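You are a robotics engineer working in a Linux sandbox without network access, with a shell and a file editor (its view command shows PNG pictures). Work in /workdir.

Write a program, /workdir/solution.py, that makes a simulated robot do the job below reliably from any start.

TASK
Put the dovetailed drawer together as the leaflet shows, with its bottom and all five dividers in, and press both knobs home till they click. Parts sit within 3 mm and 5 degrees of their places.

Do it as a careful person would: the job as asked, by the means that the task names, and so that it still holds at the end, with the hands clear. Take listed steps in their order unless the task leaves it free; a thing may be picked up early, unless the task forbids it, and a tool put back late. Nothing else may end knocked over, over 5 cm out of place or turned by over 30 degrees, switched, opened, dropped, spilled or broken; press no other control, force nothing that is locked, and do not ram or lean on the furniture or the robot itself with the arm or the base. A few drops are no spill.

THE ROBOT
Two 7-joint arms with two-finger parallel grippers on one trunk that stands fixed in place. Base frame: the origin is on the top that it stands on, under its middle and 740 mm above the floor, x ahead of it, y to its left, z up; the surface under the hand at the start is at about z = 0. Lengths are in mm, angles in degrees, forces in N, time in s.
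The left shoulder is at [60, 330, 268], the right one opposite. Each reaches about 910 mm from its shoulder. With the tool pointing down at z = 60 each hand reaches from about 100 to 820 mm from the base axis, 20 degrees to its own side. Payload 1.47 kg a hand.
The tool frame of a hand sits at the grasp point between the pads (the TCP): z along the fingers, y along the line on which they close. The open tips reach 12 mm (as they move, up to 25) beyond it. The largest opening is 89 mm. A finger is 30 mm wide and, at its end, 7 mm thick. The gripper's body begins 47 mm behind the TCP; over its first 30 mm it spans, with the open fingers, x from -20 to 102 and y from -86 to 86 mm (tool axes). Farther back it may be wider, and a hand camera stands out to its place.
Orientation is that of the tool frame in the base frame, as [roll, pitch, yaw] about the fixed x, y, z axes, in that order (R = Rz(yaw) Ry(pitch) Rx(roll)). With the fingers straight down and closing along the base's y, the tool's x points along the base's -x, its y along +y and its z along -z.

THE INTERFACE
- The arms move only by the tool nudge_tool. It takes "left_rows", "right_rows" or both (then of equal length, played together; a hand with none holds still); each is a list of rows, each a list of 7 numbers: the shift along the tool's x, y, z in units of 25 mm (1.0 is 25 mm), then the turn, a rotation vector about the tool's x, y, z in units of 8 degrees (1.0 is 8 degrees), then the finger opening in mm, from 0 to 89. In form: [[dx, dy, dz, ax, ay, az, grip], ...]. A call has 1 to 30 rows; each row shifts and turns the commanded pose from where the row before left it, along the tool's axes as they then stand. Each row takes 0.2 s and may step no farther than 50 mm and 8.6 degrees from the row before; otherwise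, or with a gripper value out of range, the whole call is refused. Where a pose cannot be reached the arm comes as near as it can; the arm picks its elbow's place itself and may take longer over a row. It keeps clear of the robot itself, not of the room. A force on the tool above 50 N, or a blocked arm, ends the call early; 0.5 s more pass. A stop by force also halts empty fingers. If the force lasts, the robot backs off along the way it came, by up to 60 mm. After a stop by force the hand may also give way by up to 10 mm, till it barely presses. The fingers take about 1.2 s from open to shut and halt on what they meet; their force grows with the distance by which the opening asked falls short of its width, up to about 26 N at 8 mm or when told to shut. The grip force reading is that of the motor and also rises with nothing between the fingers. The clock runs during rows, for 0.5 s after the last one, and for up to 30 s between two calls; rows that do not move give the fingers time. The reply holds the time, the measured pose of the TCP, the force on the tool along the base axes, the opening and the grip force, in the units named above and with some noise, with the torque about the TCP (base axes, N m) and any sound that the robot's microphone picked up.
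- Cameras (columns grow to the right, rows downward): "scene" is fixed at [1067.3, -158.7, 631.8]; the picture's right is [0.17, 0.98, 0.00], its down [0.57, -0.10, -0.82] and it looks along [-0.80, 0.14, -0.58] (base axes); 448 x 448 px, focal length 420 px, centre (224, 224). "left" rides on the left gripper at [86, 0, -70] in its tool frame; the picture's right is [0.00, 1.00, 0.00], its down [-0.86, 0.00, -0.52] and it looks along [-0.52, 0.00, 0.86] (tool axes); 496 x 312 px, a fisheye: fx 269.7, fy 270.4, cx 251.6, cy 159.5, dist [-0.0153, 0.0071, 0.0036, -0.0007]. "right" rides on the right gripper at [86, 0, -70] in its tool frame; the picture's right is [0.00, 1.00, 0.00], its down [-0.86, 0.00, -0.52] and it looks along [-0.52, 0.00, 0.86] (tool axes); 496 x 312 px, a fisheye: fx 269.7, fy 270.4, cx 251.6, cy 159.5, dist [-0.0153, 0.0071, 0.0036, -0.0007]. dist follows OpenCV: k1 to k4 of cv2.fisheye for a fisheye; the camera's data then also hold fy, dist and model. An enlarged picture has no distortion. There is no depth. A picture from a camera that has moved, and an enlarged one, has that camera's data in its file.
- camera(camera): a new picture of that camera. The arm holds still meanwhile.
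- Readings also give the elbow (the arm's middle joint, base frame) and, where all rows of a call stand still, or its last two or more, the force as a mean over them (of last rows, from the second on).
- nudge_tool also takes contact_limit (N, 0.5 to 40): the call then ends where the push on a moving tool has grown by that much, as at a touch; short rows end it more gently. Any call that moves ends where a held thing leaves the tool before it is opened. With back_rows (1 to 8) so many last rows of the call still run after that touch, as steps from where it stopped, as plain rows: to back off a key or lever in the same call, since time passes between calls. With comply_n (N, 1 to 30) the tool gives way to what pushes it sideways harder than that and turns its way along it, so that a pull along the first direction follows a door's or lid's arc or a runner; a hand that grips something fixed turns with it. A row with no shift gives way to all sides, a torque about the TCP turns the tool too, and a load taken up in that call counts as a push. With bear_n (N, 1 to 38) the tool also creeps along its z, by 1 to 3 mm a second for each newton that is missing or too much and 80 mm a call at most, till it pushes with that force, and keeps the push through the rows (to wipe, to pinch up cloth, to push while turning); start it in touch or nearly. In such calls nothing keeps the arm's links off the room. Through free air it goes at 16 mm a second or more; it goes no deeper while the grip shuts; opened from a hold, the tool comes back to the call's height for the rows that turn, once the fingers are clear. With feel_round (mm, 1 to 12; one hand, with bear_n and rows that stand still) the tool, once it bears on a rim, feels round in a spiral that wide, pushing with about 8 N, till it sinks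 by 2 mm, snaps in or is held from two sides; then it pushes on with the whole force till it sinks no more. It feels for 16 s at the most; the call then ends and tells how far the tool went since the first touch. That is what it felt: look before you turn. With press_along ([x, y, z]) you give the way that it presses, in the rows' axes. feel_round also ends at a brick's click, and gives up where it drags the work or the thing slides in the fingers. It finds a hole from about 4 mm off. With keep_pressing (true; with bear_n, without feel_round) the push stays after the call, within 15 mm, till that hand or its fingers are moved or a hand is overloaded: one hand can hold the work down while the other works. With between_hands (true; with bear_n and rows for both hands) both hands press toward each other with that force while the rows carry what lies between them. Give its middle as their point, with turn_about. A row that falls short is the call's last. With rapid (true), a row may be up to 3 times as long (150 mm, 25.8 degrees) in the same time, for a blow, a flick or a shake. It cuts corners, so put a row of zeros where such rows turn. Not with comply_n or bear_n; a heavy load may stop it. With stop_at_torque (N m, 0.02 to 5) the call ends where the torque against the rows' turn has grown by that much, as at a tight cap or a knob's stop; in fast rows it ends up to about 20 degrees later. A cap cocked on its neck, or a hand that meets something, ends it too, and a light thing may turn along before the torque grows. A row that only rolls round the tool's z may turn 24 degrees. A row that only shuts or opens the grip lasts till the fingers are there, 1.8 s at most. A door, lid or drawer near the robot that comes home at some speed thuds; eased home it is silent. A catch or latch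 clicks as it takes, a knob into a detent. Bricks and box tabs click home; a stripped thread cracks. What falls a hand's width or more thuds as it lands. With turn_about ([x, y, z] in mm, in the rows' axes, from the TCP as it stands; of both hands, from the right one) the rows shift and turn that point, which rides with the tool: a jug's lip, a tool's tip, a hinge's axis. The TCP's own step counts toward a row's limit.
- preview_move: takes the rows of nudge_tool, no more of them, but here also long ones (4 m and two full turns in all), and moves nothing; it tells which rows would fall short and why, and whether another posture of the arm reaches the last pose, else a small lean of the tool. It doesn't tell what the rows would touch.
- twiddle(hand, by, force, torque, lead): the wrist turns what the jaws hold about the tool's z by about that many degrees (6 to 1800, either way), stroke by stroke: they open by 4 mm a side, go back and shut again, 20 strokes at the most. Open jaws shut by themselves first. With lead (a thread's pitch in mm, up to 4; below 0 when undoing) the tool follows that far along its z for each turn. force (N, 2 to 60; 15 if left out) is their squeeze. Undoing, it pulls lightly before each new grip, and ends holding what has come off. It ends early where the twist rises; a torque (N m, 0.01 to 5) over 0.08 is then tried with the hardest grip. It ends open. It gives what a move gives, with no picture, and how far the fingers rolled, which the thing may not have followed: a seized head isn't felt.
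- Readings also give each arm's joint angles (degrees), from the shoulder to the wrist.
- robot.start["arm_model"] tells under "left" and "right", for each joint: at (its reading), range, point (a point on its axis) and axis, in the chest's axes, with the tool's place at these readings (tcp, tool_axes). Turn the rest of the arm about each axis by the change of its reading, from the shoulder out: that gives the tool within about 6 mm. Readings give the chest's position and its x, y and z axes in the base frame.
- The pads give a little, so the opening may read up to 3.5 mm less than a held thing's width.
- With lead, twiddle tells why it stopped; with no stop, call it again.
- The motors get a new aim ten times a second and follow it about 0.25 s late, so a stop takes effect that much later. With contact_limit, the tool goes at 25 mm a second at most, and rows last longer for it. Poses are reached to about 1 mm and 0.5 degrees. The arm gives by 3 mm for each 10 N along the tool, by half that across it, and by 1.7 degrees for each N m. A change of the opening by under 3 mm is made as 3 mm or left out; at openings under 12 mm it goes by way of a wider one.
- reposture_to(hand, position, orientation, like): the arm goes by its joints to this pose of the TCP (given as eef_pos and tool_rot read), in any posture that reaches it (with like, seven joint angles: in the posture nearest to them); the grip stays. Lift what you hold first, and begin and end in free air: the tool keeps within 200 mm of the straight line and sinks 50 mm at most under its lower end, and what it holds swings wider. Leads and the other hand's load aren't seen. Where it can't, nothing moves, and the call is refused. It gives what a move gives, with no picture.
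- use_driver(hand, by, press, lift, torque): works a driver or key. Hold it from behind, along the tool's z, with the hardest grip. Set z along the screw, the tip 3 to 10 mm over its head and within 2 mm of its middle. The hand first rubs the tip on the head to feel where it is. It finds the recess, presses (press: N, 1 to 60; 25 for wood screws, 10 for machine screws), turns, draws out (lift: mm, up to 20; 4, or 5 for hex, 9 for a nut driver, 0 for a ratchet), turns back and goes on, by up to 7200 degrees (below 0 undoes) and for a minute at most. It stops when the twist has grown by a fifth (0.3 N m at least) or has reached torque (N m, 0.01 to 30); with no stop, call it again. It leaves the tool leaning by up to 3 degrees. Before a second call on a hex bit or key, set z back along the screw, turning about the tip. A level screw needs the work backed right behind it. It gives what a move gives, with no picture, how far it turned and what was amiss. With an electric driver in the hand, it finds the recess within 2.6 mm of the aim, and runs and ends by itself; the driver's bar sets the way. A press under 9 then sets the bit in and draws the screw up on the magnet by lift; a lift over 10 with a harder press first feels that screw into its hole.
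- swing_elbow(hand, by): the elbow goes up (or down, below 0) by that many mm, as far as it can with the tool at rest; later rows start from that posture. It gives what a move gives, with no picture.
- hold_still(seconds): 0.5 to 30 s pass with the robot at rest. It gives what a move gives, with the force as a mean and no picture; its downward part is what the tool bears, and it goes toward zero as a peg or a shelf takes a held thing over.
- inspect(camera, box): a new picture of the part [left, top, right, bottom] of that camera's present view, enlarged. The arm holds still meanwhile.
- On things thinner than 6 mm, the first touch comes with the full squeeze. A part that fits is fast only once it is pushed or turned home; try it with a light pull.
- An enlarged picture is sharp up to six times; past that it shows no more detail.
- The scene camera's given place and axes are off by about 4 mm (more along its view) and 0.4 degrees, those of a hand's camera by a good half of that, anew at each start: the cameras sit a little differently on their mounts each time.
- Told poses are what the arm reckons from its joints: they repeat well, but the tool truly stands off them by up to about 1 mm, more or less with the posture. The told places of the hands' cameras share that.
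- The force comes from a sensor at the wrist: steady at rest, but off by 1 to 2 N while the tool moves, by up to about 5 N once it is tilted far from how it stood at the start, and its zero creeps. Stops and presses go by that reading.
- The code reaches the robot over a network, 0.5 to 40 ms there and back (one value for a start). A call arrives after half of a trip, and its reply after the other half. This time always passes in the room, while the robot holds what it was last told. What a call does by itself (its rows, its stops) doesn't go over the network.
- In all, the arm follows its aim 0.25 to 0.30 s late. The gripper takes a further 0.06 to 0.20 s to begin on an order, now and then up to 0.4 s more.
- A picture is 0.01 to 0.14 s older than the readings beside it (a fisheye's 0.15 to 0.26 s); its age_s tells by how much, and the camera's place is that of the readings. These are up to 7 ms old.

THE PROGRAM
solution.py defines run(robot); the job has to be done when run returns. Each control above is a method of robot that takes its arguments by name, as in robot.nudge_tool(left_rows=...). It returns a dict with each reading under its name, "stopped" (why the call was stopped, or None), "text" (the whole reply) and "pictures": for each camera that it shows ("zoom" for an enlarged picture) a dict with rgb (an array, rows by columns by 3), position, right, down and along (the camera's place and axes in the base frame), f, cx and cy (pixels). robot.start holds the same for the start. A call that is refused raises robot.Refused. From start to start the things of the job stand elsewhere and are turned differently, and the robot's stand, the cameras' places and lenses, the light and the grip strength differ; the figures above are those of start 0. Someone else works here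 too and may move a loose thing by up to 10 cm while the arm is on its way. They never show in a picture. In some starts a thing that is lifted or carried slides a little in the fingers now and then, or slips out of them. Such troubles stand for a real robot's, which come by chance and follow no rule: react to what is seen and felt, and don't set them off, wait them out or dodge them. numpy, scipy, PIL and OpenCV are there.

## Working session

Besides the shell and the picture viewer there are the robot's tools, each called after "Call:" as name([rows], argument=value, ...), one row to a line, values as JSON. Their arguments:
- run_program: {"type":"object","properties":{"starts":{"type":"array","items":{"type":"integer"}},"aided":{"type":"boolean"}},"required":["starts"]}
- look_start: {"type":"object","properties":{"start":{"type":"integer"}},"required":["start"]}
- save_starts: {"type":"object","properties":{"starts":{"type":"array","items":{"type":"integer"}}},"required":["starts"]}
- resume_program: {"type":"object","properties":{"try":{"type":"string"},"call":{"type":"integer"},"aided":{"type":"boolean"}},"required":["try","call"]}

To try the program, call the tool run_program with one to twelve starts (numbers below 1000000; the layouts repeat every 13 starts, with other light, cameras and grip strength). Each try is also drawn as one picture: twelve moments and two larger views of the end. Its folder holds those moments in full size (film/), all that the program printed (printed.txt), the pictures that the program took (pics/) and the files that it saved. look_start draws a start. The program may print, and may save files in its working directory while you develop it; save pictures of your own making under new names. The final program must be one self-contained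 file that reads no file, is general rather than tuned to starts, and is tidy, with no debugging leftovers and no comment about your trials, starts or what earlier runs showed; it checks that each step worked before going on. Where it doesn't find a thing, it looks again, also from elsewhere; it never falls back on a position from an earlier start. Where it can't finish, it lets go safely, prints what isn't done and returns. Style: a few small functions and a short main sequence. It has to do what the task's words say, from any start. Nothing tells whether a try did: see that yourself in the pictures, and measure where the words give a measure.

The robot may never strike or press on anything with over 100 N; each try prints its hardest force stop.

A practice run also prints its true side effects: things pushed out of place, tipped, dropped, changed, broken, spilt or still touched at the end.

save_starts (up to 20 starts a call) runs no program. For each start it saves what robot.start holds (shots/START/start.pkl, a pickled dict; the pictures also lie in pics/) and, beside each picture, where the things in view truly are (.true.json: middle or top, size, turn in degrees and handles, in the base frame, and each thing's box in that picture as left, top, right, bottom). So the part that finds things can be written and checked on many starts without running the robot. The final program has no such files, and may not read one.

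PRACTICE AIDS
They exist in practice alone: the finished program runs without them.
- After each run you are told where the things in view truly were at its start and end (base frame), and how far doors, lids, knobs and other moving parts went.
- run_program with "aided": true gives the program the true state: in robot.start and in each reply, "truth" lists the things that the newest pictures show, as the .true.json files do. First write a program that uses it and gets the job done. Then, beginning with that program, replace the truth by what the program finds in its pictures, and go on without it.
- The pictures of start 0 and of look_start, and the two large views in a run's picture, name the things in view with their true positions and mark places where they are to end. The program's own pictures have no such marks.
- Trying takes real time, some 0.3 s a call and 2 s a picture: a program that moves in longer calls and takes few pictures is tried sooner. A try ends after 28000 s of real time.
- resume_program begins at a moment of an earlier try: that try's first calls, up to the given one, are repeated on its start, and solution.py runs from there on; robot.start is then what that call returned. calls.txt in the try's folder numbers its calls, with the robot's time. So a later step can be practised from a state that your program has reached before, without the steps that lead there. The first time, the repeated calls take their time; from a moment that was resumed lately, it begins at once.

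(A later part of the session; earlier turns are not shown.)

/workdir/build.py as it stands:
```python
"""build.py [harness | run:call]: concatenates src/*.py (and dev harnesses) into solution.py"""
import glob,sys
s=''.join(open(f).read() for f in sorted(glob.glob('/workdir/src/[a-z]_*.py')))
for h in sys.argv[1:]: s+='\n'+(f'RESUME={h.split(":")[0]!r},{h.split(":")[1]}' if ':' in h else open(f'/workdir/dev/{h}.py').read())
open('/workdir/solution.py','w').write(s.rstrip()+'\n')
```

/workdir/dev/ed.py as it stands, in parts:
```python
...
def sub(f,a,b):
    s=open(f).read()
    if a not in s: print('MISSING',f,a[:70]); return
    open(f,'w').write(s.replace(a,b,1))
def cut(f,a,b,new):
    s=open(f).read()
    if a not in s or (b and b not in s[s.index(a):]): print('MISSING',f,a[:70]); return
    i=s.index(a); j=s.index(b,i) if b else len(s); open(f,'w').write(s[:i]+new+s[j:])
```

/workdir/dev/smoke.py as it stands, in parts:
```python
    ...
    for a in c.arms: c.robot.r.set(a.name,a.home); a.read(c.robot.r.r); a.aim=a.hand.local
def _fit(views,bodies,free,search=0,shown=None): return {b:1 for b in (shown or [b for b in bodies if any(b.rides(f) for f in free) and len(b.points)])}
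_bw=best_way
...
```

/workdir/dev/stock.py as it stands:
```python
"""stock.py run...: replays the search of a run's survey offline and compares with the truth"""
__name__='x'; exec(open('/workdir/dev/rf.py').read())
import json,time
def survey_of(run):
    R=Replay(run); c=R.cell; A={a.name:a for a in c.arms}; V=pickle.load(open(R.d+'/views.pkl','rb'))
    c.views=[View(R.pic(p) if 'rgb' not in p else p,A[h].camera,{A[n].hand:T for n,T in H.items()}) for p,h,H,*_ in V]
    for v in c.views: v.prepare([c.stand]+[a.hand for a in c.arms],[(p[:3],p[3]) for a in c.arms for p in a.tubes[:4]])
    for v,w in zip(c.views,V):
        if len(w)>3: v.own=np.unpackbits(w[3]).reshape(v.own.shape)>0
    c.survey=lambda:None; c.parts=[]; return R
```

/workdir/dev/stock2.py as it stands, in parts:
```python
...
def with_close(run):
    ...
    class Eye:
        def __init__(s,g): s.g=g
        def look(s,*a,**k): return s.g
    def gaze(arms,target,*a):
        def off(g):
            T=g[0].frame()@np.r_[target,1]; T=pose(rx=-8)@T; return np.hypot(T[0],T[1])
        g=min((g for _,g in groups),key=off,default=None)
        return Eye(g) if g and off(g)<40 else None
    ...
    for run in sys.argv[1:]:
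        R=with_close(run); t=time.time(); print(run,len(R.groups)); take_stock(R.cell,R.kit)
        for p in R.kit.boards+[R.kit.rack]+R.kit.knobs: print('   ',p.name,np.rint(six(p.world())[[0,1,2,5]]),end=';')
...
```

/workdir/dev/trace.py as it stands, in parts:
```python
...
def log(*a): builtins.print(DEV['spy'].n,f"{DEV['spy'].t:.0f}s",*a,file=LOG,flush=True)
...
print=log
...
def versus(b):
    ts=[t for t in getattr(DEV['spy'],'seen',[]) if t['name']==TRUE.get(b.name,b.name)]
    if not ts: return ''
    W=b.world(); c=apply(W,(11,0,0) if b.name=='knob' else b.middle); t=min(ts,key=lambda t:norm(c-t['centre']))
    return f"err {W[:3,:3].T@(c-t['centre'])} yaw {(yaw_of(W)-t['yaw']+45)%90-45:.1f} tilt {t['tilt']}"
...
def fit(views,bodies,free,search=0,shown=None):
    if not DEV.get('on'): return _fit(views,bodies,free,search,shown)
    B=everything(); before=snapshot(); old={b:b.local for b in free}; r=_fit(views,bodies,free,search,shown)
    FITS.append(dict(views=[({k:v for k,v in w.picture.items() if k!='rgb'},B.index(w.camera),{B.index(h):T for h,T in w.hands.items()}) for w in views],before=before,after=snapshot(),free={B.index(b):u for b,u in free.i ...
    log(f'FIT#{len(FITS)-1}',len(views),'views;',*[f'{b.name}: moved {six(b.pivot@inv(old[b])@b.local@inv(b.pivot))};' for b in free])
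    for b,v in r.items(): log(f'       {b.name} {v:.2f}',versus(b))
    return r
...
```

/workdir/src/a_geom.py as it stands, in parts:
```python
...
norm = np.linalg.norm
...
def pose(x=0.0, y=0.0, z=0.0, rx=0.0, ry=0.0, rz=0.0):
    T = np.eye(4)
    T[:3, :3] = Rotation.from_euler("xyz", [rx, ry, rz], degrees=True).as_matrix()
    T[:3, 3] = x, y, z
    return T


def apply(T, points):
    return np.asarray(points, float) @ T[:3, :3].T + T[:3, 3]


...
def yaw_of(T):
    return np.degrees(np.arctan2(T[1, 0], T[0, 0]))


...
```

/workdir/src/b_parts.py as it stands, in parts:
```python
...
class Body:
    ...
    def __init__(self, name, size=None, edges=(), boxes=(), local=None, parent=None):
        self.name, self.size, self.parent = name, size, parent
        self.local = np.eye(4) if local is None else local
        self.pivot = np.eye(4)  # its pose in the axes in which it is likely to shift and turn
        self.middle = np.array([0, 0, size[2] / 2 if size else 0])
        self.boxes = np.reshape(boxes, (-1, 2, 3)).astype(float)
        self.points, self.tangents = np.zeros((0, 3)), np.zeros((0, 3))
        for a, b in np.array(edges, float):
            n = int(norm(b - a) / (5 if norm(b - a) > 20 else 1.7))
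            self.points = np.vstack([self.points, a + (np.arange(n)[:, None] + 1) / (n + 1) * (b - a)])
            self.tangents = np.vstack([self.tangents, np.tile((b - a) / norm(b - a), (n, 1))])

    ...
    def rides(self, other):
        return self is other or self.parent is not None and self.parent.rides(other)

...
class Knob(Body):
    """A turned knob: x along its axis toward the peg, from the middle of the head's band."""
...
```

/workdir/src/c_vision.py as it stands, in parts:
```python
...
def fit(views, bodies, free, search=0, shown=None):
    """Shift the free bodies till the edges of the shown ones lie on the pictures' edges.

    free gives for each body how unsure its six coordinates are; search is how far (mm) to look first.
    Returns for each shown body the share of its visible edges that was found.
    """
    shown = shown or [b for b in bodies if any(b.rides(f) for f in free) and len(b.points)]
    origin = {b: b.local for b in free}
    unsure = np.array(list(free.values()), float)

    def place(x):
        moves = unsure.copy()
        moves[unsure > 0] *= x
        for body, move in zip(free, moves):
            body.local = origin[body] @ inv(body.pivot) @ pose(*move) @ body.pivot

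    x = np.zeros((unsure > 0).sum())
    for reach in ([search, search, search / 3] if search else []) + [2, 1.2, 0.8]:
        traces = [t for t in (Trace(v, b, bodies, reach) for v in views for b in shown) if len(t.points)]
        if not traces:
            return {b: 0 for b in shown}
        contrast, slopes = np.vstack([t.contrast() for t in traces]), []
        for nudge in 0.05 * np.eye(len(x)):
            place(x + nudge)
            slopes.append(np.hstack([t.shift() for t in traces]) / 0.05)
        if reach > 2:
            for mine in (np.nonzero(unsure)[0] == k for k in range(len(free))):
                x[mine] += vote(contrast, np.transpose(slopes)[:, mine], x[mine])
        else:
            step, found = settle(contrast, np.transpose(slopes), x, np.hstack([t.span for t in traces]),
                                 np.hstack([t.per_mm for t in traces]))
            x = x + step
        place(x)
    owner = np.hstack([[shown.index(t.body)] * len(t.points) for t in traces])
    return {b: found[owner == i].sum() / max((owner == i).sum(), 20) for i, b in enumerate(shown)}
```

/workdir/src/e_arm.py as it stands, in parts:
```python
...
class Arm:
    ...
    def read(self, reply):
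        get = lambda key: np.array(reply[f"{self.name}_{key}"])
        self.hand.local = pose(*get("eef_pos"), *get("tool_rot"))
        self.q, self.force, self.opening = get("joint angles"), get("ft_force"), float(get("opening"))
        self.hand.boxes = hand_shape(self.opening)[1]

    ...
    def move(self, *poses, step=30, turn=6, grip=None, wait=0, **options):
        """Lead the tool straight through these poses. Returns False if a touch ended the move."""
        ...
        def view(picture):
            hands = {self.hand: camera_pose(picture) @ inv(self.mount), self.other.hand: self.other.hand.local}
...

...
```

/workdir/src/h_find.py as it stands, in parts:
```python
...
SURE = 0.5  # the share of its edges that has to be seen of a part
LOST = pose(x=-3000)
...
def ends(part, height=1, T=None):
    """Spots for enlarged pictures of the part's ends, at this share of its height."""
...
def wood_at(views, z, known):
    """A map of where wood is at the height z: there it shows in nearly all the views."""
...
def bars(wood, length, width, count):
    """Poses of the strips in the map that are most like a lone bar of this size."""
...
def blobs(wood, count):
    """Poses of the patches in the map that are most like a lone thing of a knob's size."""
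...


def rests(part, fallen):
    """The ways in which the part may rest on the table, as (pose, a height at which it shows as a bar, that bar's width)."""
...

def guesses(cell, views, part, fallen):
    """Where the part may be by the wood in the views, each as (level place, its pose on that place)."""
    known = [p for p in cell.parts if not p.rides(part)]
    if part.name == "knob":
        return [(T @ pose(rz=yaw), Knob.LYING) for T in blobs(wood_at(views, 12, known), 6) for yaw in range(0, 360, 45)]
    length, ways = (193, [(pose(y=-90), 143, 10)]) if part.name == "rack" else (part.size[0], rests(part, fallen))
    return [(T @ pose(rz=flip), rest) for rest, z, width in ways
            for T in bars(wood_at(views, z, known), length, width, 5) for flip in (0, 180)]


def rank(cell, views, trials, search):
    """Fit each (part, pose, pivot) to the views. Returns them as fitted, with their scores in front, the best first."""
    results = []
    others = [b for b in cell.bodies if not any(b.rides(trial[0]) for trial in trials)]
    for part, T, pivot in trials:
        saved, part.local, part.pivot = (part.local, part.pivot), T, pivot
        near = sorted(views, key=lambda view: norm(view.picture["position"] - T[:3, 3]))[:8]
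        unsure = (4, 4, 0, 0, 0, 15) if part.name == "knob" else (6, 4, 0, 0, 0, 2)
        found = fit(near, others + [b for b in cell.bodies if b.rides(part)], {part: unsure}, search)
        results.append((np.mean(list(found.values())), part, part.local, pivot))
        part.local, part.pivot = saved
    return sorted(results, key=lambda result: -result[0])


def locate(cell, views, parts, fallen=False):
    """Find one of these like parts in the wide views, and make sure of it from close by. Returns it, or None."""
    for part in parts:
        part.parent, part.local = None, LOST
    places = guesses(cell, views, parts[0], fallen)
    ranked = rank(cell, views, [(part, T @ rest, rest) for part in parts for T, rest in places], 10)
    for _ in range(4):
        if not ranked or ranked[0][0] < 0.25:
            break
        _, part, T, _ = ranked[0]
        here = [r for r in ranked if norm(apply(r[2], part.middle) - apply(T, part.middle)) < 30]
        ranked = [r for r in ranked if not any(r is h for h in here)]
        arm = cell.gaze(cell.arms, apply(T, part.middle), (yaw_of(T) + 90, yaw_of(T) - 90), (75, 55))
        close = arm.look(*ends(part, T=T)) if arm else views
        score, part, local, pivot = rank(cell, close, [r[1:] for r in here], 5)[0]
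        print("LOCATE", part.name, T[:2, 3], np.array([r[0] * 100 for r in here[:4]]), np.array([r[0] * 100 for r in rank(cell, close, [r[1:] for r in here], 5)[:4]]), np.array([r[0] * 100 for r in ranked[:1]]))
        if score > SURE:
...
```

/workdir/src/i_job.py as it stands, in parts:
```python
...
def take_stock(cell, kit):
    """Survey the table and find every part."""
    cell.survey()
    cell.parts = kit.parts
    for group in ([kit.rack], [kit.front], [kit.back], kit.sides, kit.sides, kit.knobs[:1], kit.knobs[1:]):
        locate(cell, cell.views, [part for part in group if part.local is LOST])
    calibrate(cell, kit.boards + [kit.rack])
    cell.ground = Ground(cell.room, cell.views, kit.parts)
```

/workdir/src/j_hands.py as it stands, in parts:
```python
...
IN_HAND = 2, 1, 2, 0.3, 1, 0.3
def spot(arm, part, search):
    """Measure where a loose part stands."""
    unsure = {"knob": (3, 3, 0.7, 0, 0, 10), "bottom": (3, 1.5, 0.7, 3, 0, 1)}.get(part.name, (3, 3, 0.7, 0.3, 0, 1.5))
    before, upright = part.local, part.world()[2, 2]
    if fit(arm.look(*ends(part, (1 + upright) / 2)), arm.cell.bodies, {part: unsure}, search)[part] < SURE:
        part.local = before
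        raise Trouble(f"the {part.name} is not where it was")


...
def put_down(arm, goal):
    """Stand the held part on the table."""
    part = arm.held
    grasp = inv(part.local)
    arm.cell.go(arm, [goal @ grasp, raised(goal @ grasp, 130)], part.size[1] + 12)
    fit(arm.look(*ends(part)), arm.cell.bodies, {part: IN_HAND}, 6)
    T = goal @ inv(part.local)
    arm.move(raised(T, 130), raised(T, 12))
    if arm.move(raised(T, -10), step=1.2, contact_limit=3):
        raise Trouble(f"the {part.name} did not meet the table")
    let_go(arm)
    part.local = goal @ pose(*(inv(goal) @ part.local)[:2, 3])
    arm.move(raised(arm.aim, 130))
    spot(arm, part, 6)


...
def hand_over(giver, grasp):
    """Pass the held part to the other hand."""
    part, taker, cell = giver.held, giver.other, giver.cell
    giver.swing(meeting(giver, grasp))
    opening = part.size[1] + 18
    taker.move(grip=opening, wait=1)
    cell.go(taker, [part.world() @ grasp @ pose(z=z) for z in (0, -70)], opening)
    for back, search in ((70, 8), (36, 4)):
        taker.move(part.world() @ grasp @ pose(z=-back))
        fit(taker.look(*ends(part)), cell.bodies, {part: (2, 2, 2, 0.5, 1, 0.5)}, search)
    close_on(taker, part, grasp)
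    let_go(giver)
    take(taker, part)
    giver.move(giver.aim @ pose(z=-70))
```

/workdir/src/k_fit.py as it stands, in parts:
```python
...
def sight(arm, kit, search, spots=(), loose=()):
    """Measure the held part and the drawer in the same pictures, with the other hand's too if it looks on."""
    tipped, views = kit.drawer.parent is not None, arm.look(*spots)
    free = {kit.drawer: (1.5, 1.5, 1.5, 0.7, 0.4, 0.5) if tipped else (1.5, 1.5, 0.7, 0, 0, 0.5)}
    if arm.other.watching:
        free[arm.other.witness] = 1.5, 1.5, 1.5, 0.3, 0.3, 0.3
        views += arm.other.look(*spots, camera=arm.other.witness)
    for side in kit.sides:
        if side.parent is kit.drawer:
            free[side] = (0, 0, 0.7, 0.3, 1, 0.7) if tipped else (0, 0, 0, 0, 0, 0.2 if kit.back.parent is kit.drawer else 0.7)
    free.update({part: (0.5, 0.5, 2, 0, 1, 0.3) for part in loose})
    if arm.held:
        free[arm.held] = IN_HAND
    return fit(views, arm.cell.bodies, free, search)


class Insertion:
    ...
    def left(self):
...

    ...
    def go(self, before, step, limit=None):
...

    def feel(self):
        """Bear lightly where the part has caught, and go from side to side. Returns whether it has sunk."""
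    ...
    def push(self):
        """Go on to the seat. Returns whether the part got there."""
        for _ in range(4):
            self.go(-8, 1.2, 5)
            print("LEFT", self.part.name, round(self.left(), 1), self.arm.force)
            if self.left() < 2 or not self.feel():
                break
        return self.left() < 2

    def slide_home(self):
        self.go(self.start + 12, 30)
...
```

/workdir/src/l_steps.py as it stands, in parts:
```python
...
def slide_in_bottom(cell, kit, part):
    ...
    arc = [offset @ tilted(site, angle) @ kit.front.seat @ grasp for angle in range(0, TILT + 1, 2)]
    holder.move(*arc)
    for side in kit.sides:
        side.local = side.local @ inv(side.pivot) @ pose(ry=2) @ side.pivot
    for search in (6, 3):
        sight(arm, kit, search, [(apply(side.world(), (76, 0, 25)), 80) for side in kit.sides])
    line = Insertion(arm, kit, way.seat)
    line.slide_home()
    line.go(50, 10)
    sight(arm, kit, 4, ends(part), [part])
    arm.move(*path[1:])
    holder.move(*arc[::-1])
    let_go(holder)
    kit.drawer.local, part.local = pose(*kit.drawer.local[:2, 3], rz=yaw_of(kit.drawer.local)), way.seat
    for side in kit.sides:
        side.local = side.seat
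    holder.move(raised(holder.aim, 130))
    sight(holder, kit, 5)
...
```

View /workdir/pics/m.png

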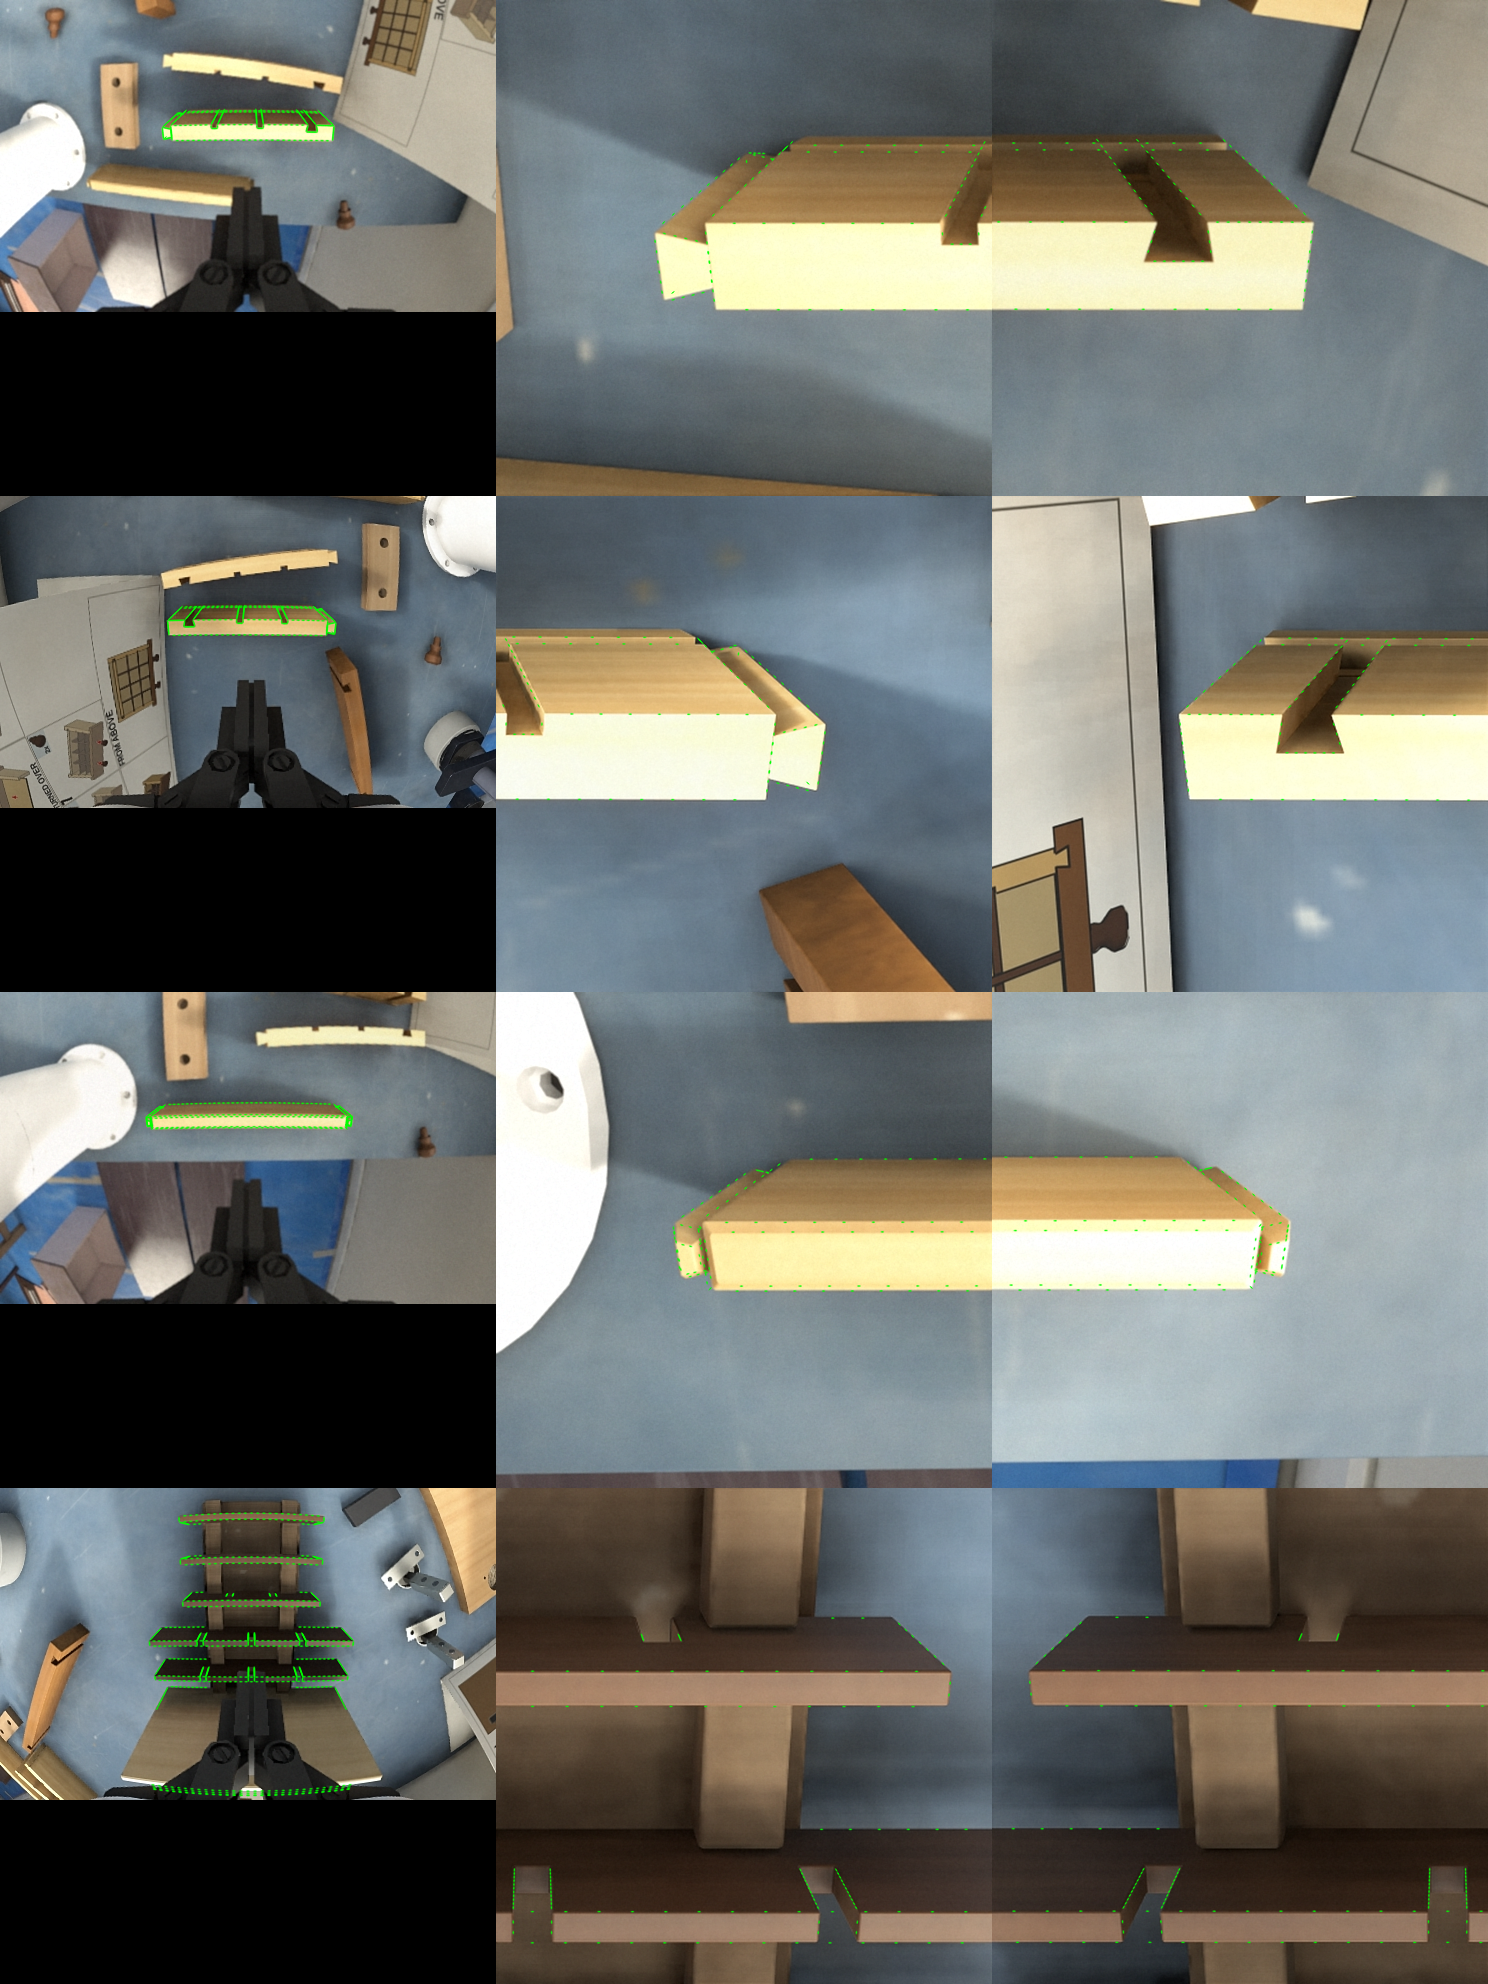

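```bash
cd /workdir && cat > /tmp/e.py <<'E'
exec(open('dev/ed.py').read())
V='src/c_vision.py'
sub(V,"    Returns for each shown body the share of its visible edges that was found.\n","    Returns for each shown body which of its visible edge points were found.\n")
sub(V,"return {b: 0 for b in shown}","return {b: np.zeros(0, bool) for b in shown}")
sub(V,"    return {b: found[owner == i].sum() / max((owner == i).sum(), 20) for i, b in enumerate(shown)}\n",
'''    return {b: found[owner == i] for i, b in enumerate(shown)}


def share(found):
    return found.sum() / max(len(found), 20)


def refit(views, bodies, free, search):
    """Fit, and search farther where a body is seen badly. Returns the share of each body's edges that was found."""
    before, found = [b.local for b in free], fit(views, bodies, free, search)
    poor = [b for b in found if len(found[b]) > 20 and share(found[b]) < 0.72]
    if poor:
        first = [b.local for b in free]
        wider = {b: np.multiply(unsure, 3 if any(p.rides(b) for p in poor) else 1) for b, unsure in free.items()}
        for body, local in zip(free, before):
            body.local = local
        fit(views, bodies, wider, 12)
        second = fit(views, bodies, free, 3)
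        if sum(map(share, second.values())) > sum(map(share, found.values())) + 0.05:
            found = second
        else:
            for body, local in zip(free, first):
                body.local = local
    return {b: share(found[b]) for b in found}
''')
F='src/h_find.py'
cut(F,'def guesses(',None,'''def guesses(cell, views, part, fallen):
    """Where the part may be by the wood in the views, each as (level place, its pose on that place)."""
    known = [p for p in cell.parts if not p.rides(part)]
    if part.name == "knob":
        return [(T @ pose(rz=yaw), Knob.LYING) for T in blobs(wood_at(views, 12, known), 8) for yaw in range(0, 360, 45)]
    lead = next((p for p in cell.parts if p.parent is part), part)
    middle = apply(lead.local, lead.middle)
    ways = rests(part, fallen) if lead is part else [(pose(y=-middle[1]), middle[2] + lead.size[2] / 2 - 12, 10)]
    return [(T @ pose(rz=flip), rest) for rest, z, width in ways
            for T in bars(wood_at(views, z, known), lead.size[0], width, 5) for flip in (0, 180)]


Trial = namedtuple("Trial", "part local pivot share weight", defaults=[0, 0])


def try_out(cell, views, trial, search, cameras=()):
    """Fit a part from a trial pose, leaving everything as it was. The weight counts found edges against missed ones."""
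    part = trial.part
    free = {part: (4, 4, 0, 0, 0, 15) if part.name == "knob" else (6, 4, 0, 0, 0, 2)}
    free.update({camera: (0, 0, 5, 0, 0, 0) for camera in cameras})
    saved = [(b.local, b.pivot) for b in free]
    part.local, part.pivot = trial.local, trial.pivot
    near = sorted(views, key=lambda view: norm(view.picture["position"] - trial.local[:3, 3]))[:8]
    found = np.hstack(list(fit(near, cell.bodies, free, search).values()))
    result = trial._replace(local=part.local, share=share(found), weight=(found - 0.45).sum())
    for body, (local, pivot) in zip(free, saved):
        body.local, body.pivot = local, pivot
    return result


def locate(cell, views, parts, fallen=False):
    """Find these like parts in the wide views, and make sure of each from close by."""
    for part in parts:
        part.parent, part.local = None, LOST
    places = guesses(cell, views, parts[0], fallen)
    trials = [try_out(cell, views, Trial(part, T @ rest, rest), 10) for part in parts for T, rest in places]
    for _ in range(3 + 2 * len(parts)):
        trials = [t for t in trials if t.part.local is LOST]
        best = max(trials, key=lambda t: t.share, default=None)
        if best is None or best.share < 0.25:
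            break
        middle, yaw = apply(best.local, best.part.middle), yaw_of(best.local)
        here = [t for t in trials if norm(apply(t.local, t.part.middle) - middle) < 30]
        trials = [t for t in trials if not any(t is h for h in here)]
        arm = cell.gaze(cell.arms, middle, (yaw + 90, yaw - 90), (75, 55))
        close, cameras = (arm.look(*ends(best.part, T=best.local)), [arm.camera]) if arm else (views, [])
        results = sorted((try_out(cell, close, t, 6, cameras) for t in here), key=lambda t: -t.weight)
        print("LOCATE", best.part.name, middle[:2], round(best.share, 2), [(t.part.name[0], round(t.share, 2), round(t.weight)) for t in results[:4]])
        best = results[0]
        if best.share > (0.7 if best.part.name == "knob" else SURE):
            best.part.local, best.part.pivot = best.local, best.pivot
            cell.close_views += close if arm else []


def calibrate(cell, boards):
    """Find how the cameras truly sit on the hands, from the same boards seen from many places."""
    free = {board: (2, 2, 0, 0, 0, 1) for board in boards}
    free.update({arm.camera: (2.5, 2.5, 5, 0.3, 0.3, 0.3) for arm in cell.arms})
    return fit(cell.views + cell.close_views, cell.bodies, free, 6)


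''')
sub('src/i_job.py','''    for group in ([kit.rack], [kit.front], [kit.back], kit.sides, kit.sides, kit.knobs[:1], kit.knobs[1:]):
        locate(cell, cell.views, [part for part in group if part.local is LOST])
''','''    for group in ([kit.rack], [kit.front], [kit.back], kit.sides, kit.knobs):
        locate(cell, cell.views, group)
''')
sub('src/b_parts.py','''        self.middle = np.array([0, 0, size[2] / 2 if size else 0])''','''        self.middle = np.array([0, 0, size[2] / 2 if size else 0])''')
sub('src/j_hands.py','if fit(arm.look(*ends(part, (1 + upright) / 2)), arm.cell.bodies, {part: unsure}, search)[part] < SURE:','if refit(arm.look(*ends(part, (1 + upright) / 2)), arm.cell.bodies, {part: unsure}, search)[part] < SURE:')
sub('src/j_hands.py','    fit(arm.look(*ends(part)), arm.cell.bodies, {part: IN_HAND}, 6)','    refit(arm.look(*ends(part)), arm.cell.bodies, {part: IN_HAND}, 6)')
sub('src/j_hands.py','        fit(taker.look(','        refit(taker.look(')
K='src/k_fit.py'
sub(K,'    return fit(views, arm.cell.bodies, free, search)','    return refit(views, arm.cell.bodies, free, search)')
sub(K,'''            print("LEFT", self.part.name, round(self.left(), 1), self.arm.force)
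            if self.left() < 2 or not self.feel():
''','''            print("LEFT", self.part.name, round(self.left(), 1), self.arm.force)
            if abs(self.left()) > 1.5:
                sight(self.arm, self.kit, 4, ends(self.part))
                print("LEFT", self.part.name, round(self.left(), 1), self.arm.force)
            if self.left() < 2 or not self.feel():
''')
sub('src/l_steps.py','''    line.go(50, 10)
''','''    arm.move(arm.aim @ pose(z=-50), step=10)
''')
sub('dev/trace.py','''for b,v in r.items(): log(f'       {b.name} {v:.2f}',versus(b))''','''for b,v in r.items(): log(f'       {b.name} {share(v):.2f}',versus(b))''')
sub('dev/smoke.py','return {b:1 for b in (shown','return {b:np.ones(50,bool) for b in (shown')
E
python3 /tmp/e.py; tail -c 300 src/h_find.py; head -c 200 src/i_job.py; sed -i 's/print(run,len(R.groups)); take_stock(R.cell,R.kit)/print(run,len(R.groups)); take_stock(R.cell,R.kit); print([six(inv(a.mount)@a.camera.local) for a in R.cell.arms],np.array([share(v) for v in calibrate(R.cell,R.kit.boards+[R.kit.rack]).values()]),[six(inv(a.mount)@a.camera.local) for a in R.cell.arms])/' dev/stock2.py; (python3 dev/stock2.py 024_start27 > /tmp/o1 2>&1 & python3 dev/stock2.py 024_start29 024_start28; wait; cat /tmp/o1) | sed 's/np.float64//g'; ls runs/024_start28/state*
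```

```text
nd how the cameras truly sit on the hands, from the same boards seen from many places."""
    free = {board: (2, 2, 0, 0, 0, 1) for board in boards}
    free.update({arm.camera: (2.5, 2.5, 5, 0.3, 0.3, 0.3) for arm in cell.arms})
    return fit(cell.views + cell.close_views, cell.bodies, free, 6)


# ---------------------------------------------------------------- the drawer and where to build it

TILT = 40


class Kit:
    """The parts of the drawer, each with its seat in the drawer."""

    de024_start29 8
024_start27 9
Traceback (most recent call last):
  File "/workdir/dev/stock2.py", line 27, in <module>
    R=with_close(run); t=time.time(); print(run,len(R.groups)); take_stock(R.cell,R.kit); print([six(inv(a.mount)@a.camera.local) for a in R.cell.arms],np.array([share(v) for v in calibrate(R.cell,R.kit.boards+[R.kit.rack]).values()]),[six(inv(a.mount)@a.camera.local) for a in R.cell.arms])
                                                                ~~~~~~~~~~^^^^^^^^^^^^^^
  File "/workdir/src/i_job.py", line 178, in take_stock
    locate(cell, cell.views, group)
    ~~~~~~^^^^^^^^^^^^^^^^^^^^^^^^^
  File "/workdir/src/h_find.py", line 115, in locate
    close, cameras = (arm.look(*ends(best.part, T=best.local)), [arm.camera]) if arm else (views, [])
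                                                                 ^^^^^^^^^^
AttributeError: 'Eye' object has no attribute 'camera'
runs/024_start28/state_151.pkl
runs/024_start28/state_185.pkl
runs/024_start28/state_252.pkl
runs/024_start28/state_320.pklTraceback (most recent call last):
  File "/workdir/dev/stock2.py", line 27, in <module>
    R=with_close(run); t=time.time(); print(run,len(R.groups)); take_stock(R.cell,R.kit); print([six(inv(a.mount)@a.camera.local) for a in R.cell.arms],np.array([share(v) for v in calibrate(R.cell,R.kit.boards+[R.kit.rack]).values()]),[six(inv(a.mount)@a.camera.local) for a in R.cell.arms])
                                                                ~~~~~~~~~~^^^^^^^^^^^^^^
  File "/workdir/src/i_job.py", line 178, in take_stock
    locate(cell, cell.views, group)
    ~~~~~~^^^^^^^^^^^^^^^^^^^^^^^^^
  File "/workdir/src/h_find.py", line 115, in locate
    close, cameras = (arm.look(*ends(best.part, T=best.local)), [arm.camera]) if arm else (views, [])
                                                                 ^^^^^^^^^^
AttributeError: 'Eye' object has no attribute 'camera'
```

```bash
cd /workdir && sed -i 's/def __init__(s,g): s.g=g/def __init__(s,g): s.g=g; s.camera=g[0].camera/' dev/stock2.py; (python3 dev/stock2.py 024_start27 > /tmp/o1 2>&1 & python3 dev/stock2.py 024_start29 024_start28; wait; cat /tmp/o1) | sed 's/np.float64//g; s/array//g'; python3 build.py trace 024_start28:320
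```

```text
024_start29 8
LOCATE rack [263.68 230.74] 0.52 [('r', (0.82), 368)]
LOCATE front [206.2  -61.19] 0.8 [('f', (0.98), 201), ('f', (0.66), 97)]
LOCATE back [ 248.74 -352.79] 0.7 [('b', (0.75), 152), ('b', (0.73), 143)]
LOCATE right side [ 332.18 -274.9 ] 0.75 [('r', (0.81), 197), ('l', (0.77), 105), ('r', (0.66), 69), ('l', (0.49), 21)]
LOCATE left side [ 332.14 -222.22] 0.71 [('l', (0.61), 86), ('l', (0.61), 52)]
LOCATE knob [ 467.97 -397.69] 0.91 [('k', (0.91), 44), ('k', (0.91), 44), ('k', (0.91), 44), ('k', (0.91), 44)]
LOCATE knob [  93.83 -157.38] 0.77 [('k', (0.94), 53), ('k', (0.93), 51), ('k', (0.5), 5), ('k', (0.49), 4)]
[([ 0.14,  1.77, -6.37,  0.2 ,  0.02,  0.07]), ([ 2.76,  0.01, -1.46,  0.08, -0.3 ,  0.17])] [0.85 0.79 0.82 0.78 0.41 0.8  0.8  0.86 0.82 0.81] [([ 0.22,  1.79, -6.35,  0.2 ,  0.01,  0.07]), ([ 2.92,  0.04, -1.48,  0.09, -0.32,  0.18])]
    front [206. -61.   0. -73.];    left side [ 332. -222.    0.   -3.];    right side [ 332. -275.    0.    5.];    back [ 248. -353.    0.  179.];    rack [ 265.  229.    0. -122.];    knob [ 467. -397.   13.  107.];    knob [  93. -155.   13. -105.];54s
024_start28 7
LOCATE rack [321.68 216.05] 0.63 [('r', (0.81), 412)]
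LOCATE front [199.79 -56.37] 0.78 [('f', (1.0), 211), ('f', (0.66), 96)]
LOCATE back [ 284.6 -359.6] 0.68 [('b', (0.76), 159), ('b', (0.75), 152)]
LOCATE right side [ 341.29 -307.03] 0.71 [('r', (0.79), 182), ('l', (0.82), 121), ('r', (0.56), 38), ('l', (0.36), -48)]
LOCATE left side [ 296.03 -239.78] 0.68 [('l', (0.9), 240), ('l', (0.57), 41)]
LOCATE knob [ 302.67 -173.98] 0.85 [('k', (0.94), 53), ('k', (0.94), 53), ('k', (0.93), 51), ('k', (0.93), 51)]
LOCATE knob [114.14 -65.75] 0.75 [('k', (0.95), 48), ('k', (0.94), 47), ('k', (0.43), -3), ('k', (0.42), -4)]
[([ 0.49, -0.91, -4.09, -0.02, -0.23, -0.08]), ([-0.81, -0.45,  0.95, -0.18, -0.17, -0.05])] [0.81 0.83 0.84 0.8  0.44 0.83 0.82 0.87 0.84 0.86] [([ 0.5 , -0.94, -4.11, -0.02, -0.23, -0.08]), ([-0.87, -0.44,  0.98, -0.18, -0.17, -0.06])]
    front [199. -56.   0. -70.];    left side [ 297. -239.    0.  -12.];    right side [ 342. -307.    0.    1.];    back [ 286. -359.    0.    5.];    rack [ 321.  216.    0. -123.];    knob [ 302. -172.   13.   -4.];    knob [ 112.  -67.   13. -169.];54s
024_start27 9
LOCATE rack [317.88 158.62] 0.68 [('r', (0.79), 337)]
LOCATE front [239.04 -86.86] 0.57 [('f', (0.96), 234), ('f', (0.76), 118)]
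LOCATE back [ 291.68 -400.05] 0.7 [('b', (0.76), 155), ('b', (0.74), 146)]
LOCATE left side [ 414.52 -252.74] 0.76 [('r', (0.76), 102), ('l', (0.63), 59), ('r', (0.35), -58), ('l', (0.34), -62)]
LOCATE left side [ 357.38 -347.7 ] 0.7 [('l', (0.36), -48), ('l', (0.25), -68)]
LOCATE left side [385.76 209.75] 0.41 [('l', (0.41), -42), ('l', (0.33), -99)]
LOCATE left side [ 588.   -391.18] 0.39 [('l', (0.4), -65), ('l', (0.19), -406)]
LOCATE left side [198.4  560.45] 0.3 [('l', (0.3), -209), ('l', (0.27), -242)]
LOCATE knob [ 293.72 -189.05] 0.8 [('k', (0.94), 52), ('k', (0.94), 52), ('k', (0.94), 52), ('k', (0.94), 52)]
LOCATE knob [471.81 751.13] 0.79 [('k', (0.42), -4), ('k', (0.4), -6), ('k', (0.38), -8), ('k', (0.28), -16)]
LOCATE knob [ 100.48 -156.17] 0.71 [('k', (0.94), 52), ('k', (0.94), 52), ('k', (0.41), -4), ('k', (0.39), -7)]
[([-1.48, -0.27,  3.15,  0.25,  0.02, -0.17]), ([ 1.09,  3.29,  1.07,  0.12, -0.14, -0.1 ])] [0.81 0.   0.67 0.72 0.45 0.86 0.86 0.87 0.79 0.73] [([-1.38, -0.25,  3.18,  0.23,  0.02, -0.15]), ([ 1.16,  3.51,  1.19,  0.13, -0.15, -0.11])]
    front [238. -87.   0. -92.];    left side [-3000.     0.     0.     0.];    right side [ 412. -253.    0.   17.];    back [ 290. -399.    0.    5.];    rack [320. 160.   0. -61.];    knob [ 290. -188.   13.  -21.];    knob [  99. -159.   13.  -12.];64s
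```

Call:
resume_program(try="024_start28", call=320, aided=true)

```text
start 28: the program ran to its end; ended at 1280 s after 781 calls; force stops 0; side effects: none; picture: runs/026_start28/film.png
truly, at the start (base frame, mm): oak drawer front middle [200.0, -56.0, 31.0], turned -70.0 degrees; left drawer side middle [297.0, -239.0, 31.0], turned -102.0 degrees; right drawer side middle [342.0, -307.0, 31.0], turned -89.0 degrees; drawer back middle [287.0, -359.0, 25.0], turned 5.0 degrees; plywood drawer bottom middle [394.0, 169.0, 84.0], turned -123.0 degrees; long divider middle [336.0, 206.0, 32.0], turned -123.0 degrees; long divider middle [366.0, 187.0, 32.0], turned -123.0 degrees; short divider middle [245.0, 265.0, 32.0], turned -123.0 degrees; short divider middle [275.0, 245.0, 32.0], turned -123.0 degrees; short divider middle [306.0, 226.0, 32.0], turned -123.0 degrees; walnut knob middle [104.0, -68.0, 10.0], turned -131.0 degrees; walnut knob middle [313.0, -175.0, 10.0], turned -42.0 degrees; dovetailed drawer leaflet middle [571.0, -179.0, 133.0], turned -90.0 degrees; divider rack middle [321.0, 216.0, 13.0], turned -123.0 degrees; cup hinge middle [395.0, 397.0, 38.0], turned -99.0 degrees; cup hinge middle [315.0, 397.0, 38.0], turned -78.0 degrees
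truly, at the end (base frame, mm): oak drawer front middle [263.0, 33.0, 31.0], turned 179.0 degrees; left drawer side middle [360.0, -46.0, 31.0], turned 179.0 degrees; right drawer side middle [164.0, -44.0, 31.0], turned 179.0 degrees; drawer back middle [262.0, -101.0, 37.0], turned -1.0 degrees; plywood drawer bottom middle [263.0, -50.0, 10.0], turned 179.0 degrees; long divider middle [262.0, -56.0, 32.0], turned -1.0 degrees; long divider middle [263.0, -16.0, 32.0], turned -1.0 degrees; short divider middle [218.0, -36.0, 32.0], turned -91.0 degrees; short divider middle [308.0, -37.0, 32.0], turned 89.0 degrees; short divider middle [263.0, -36.0, 32.0], turned 90.0 degrees; walnut knob middle [215.0, 49.0, 35.0], turned 0.0 degrees; walnut knob middle [311.0, 54.0, 31.0], turned 135.0 degrees; divider rack middle [320.0, 216.0, 13.0], turned -123.0 degrees; knob block middle [185.0, -270.0, 8.0], turned -90.0 degrees; hinge cover middle [232.0, 397.0, 5.0], turned -84.0 degrees; hinge cover middle [170.0, 397.0, 5.0], turned -95.0 degrees
calls 1099 t 1280.1
```

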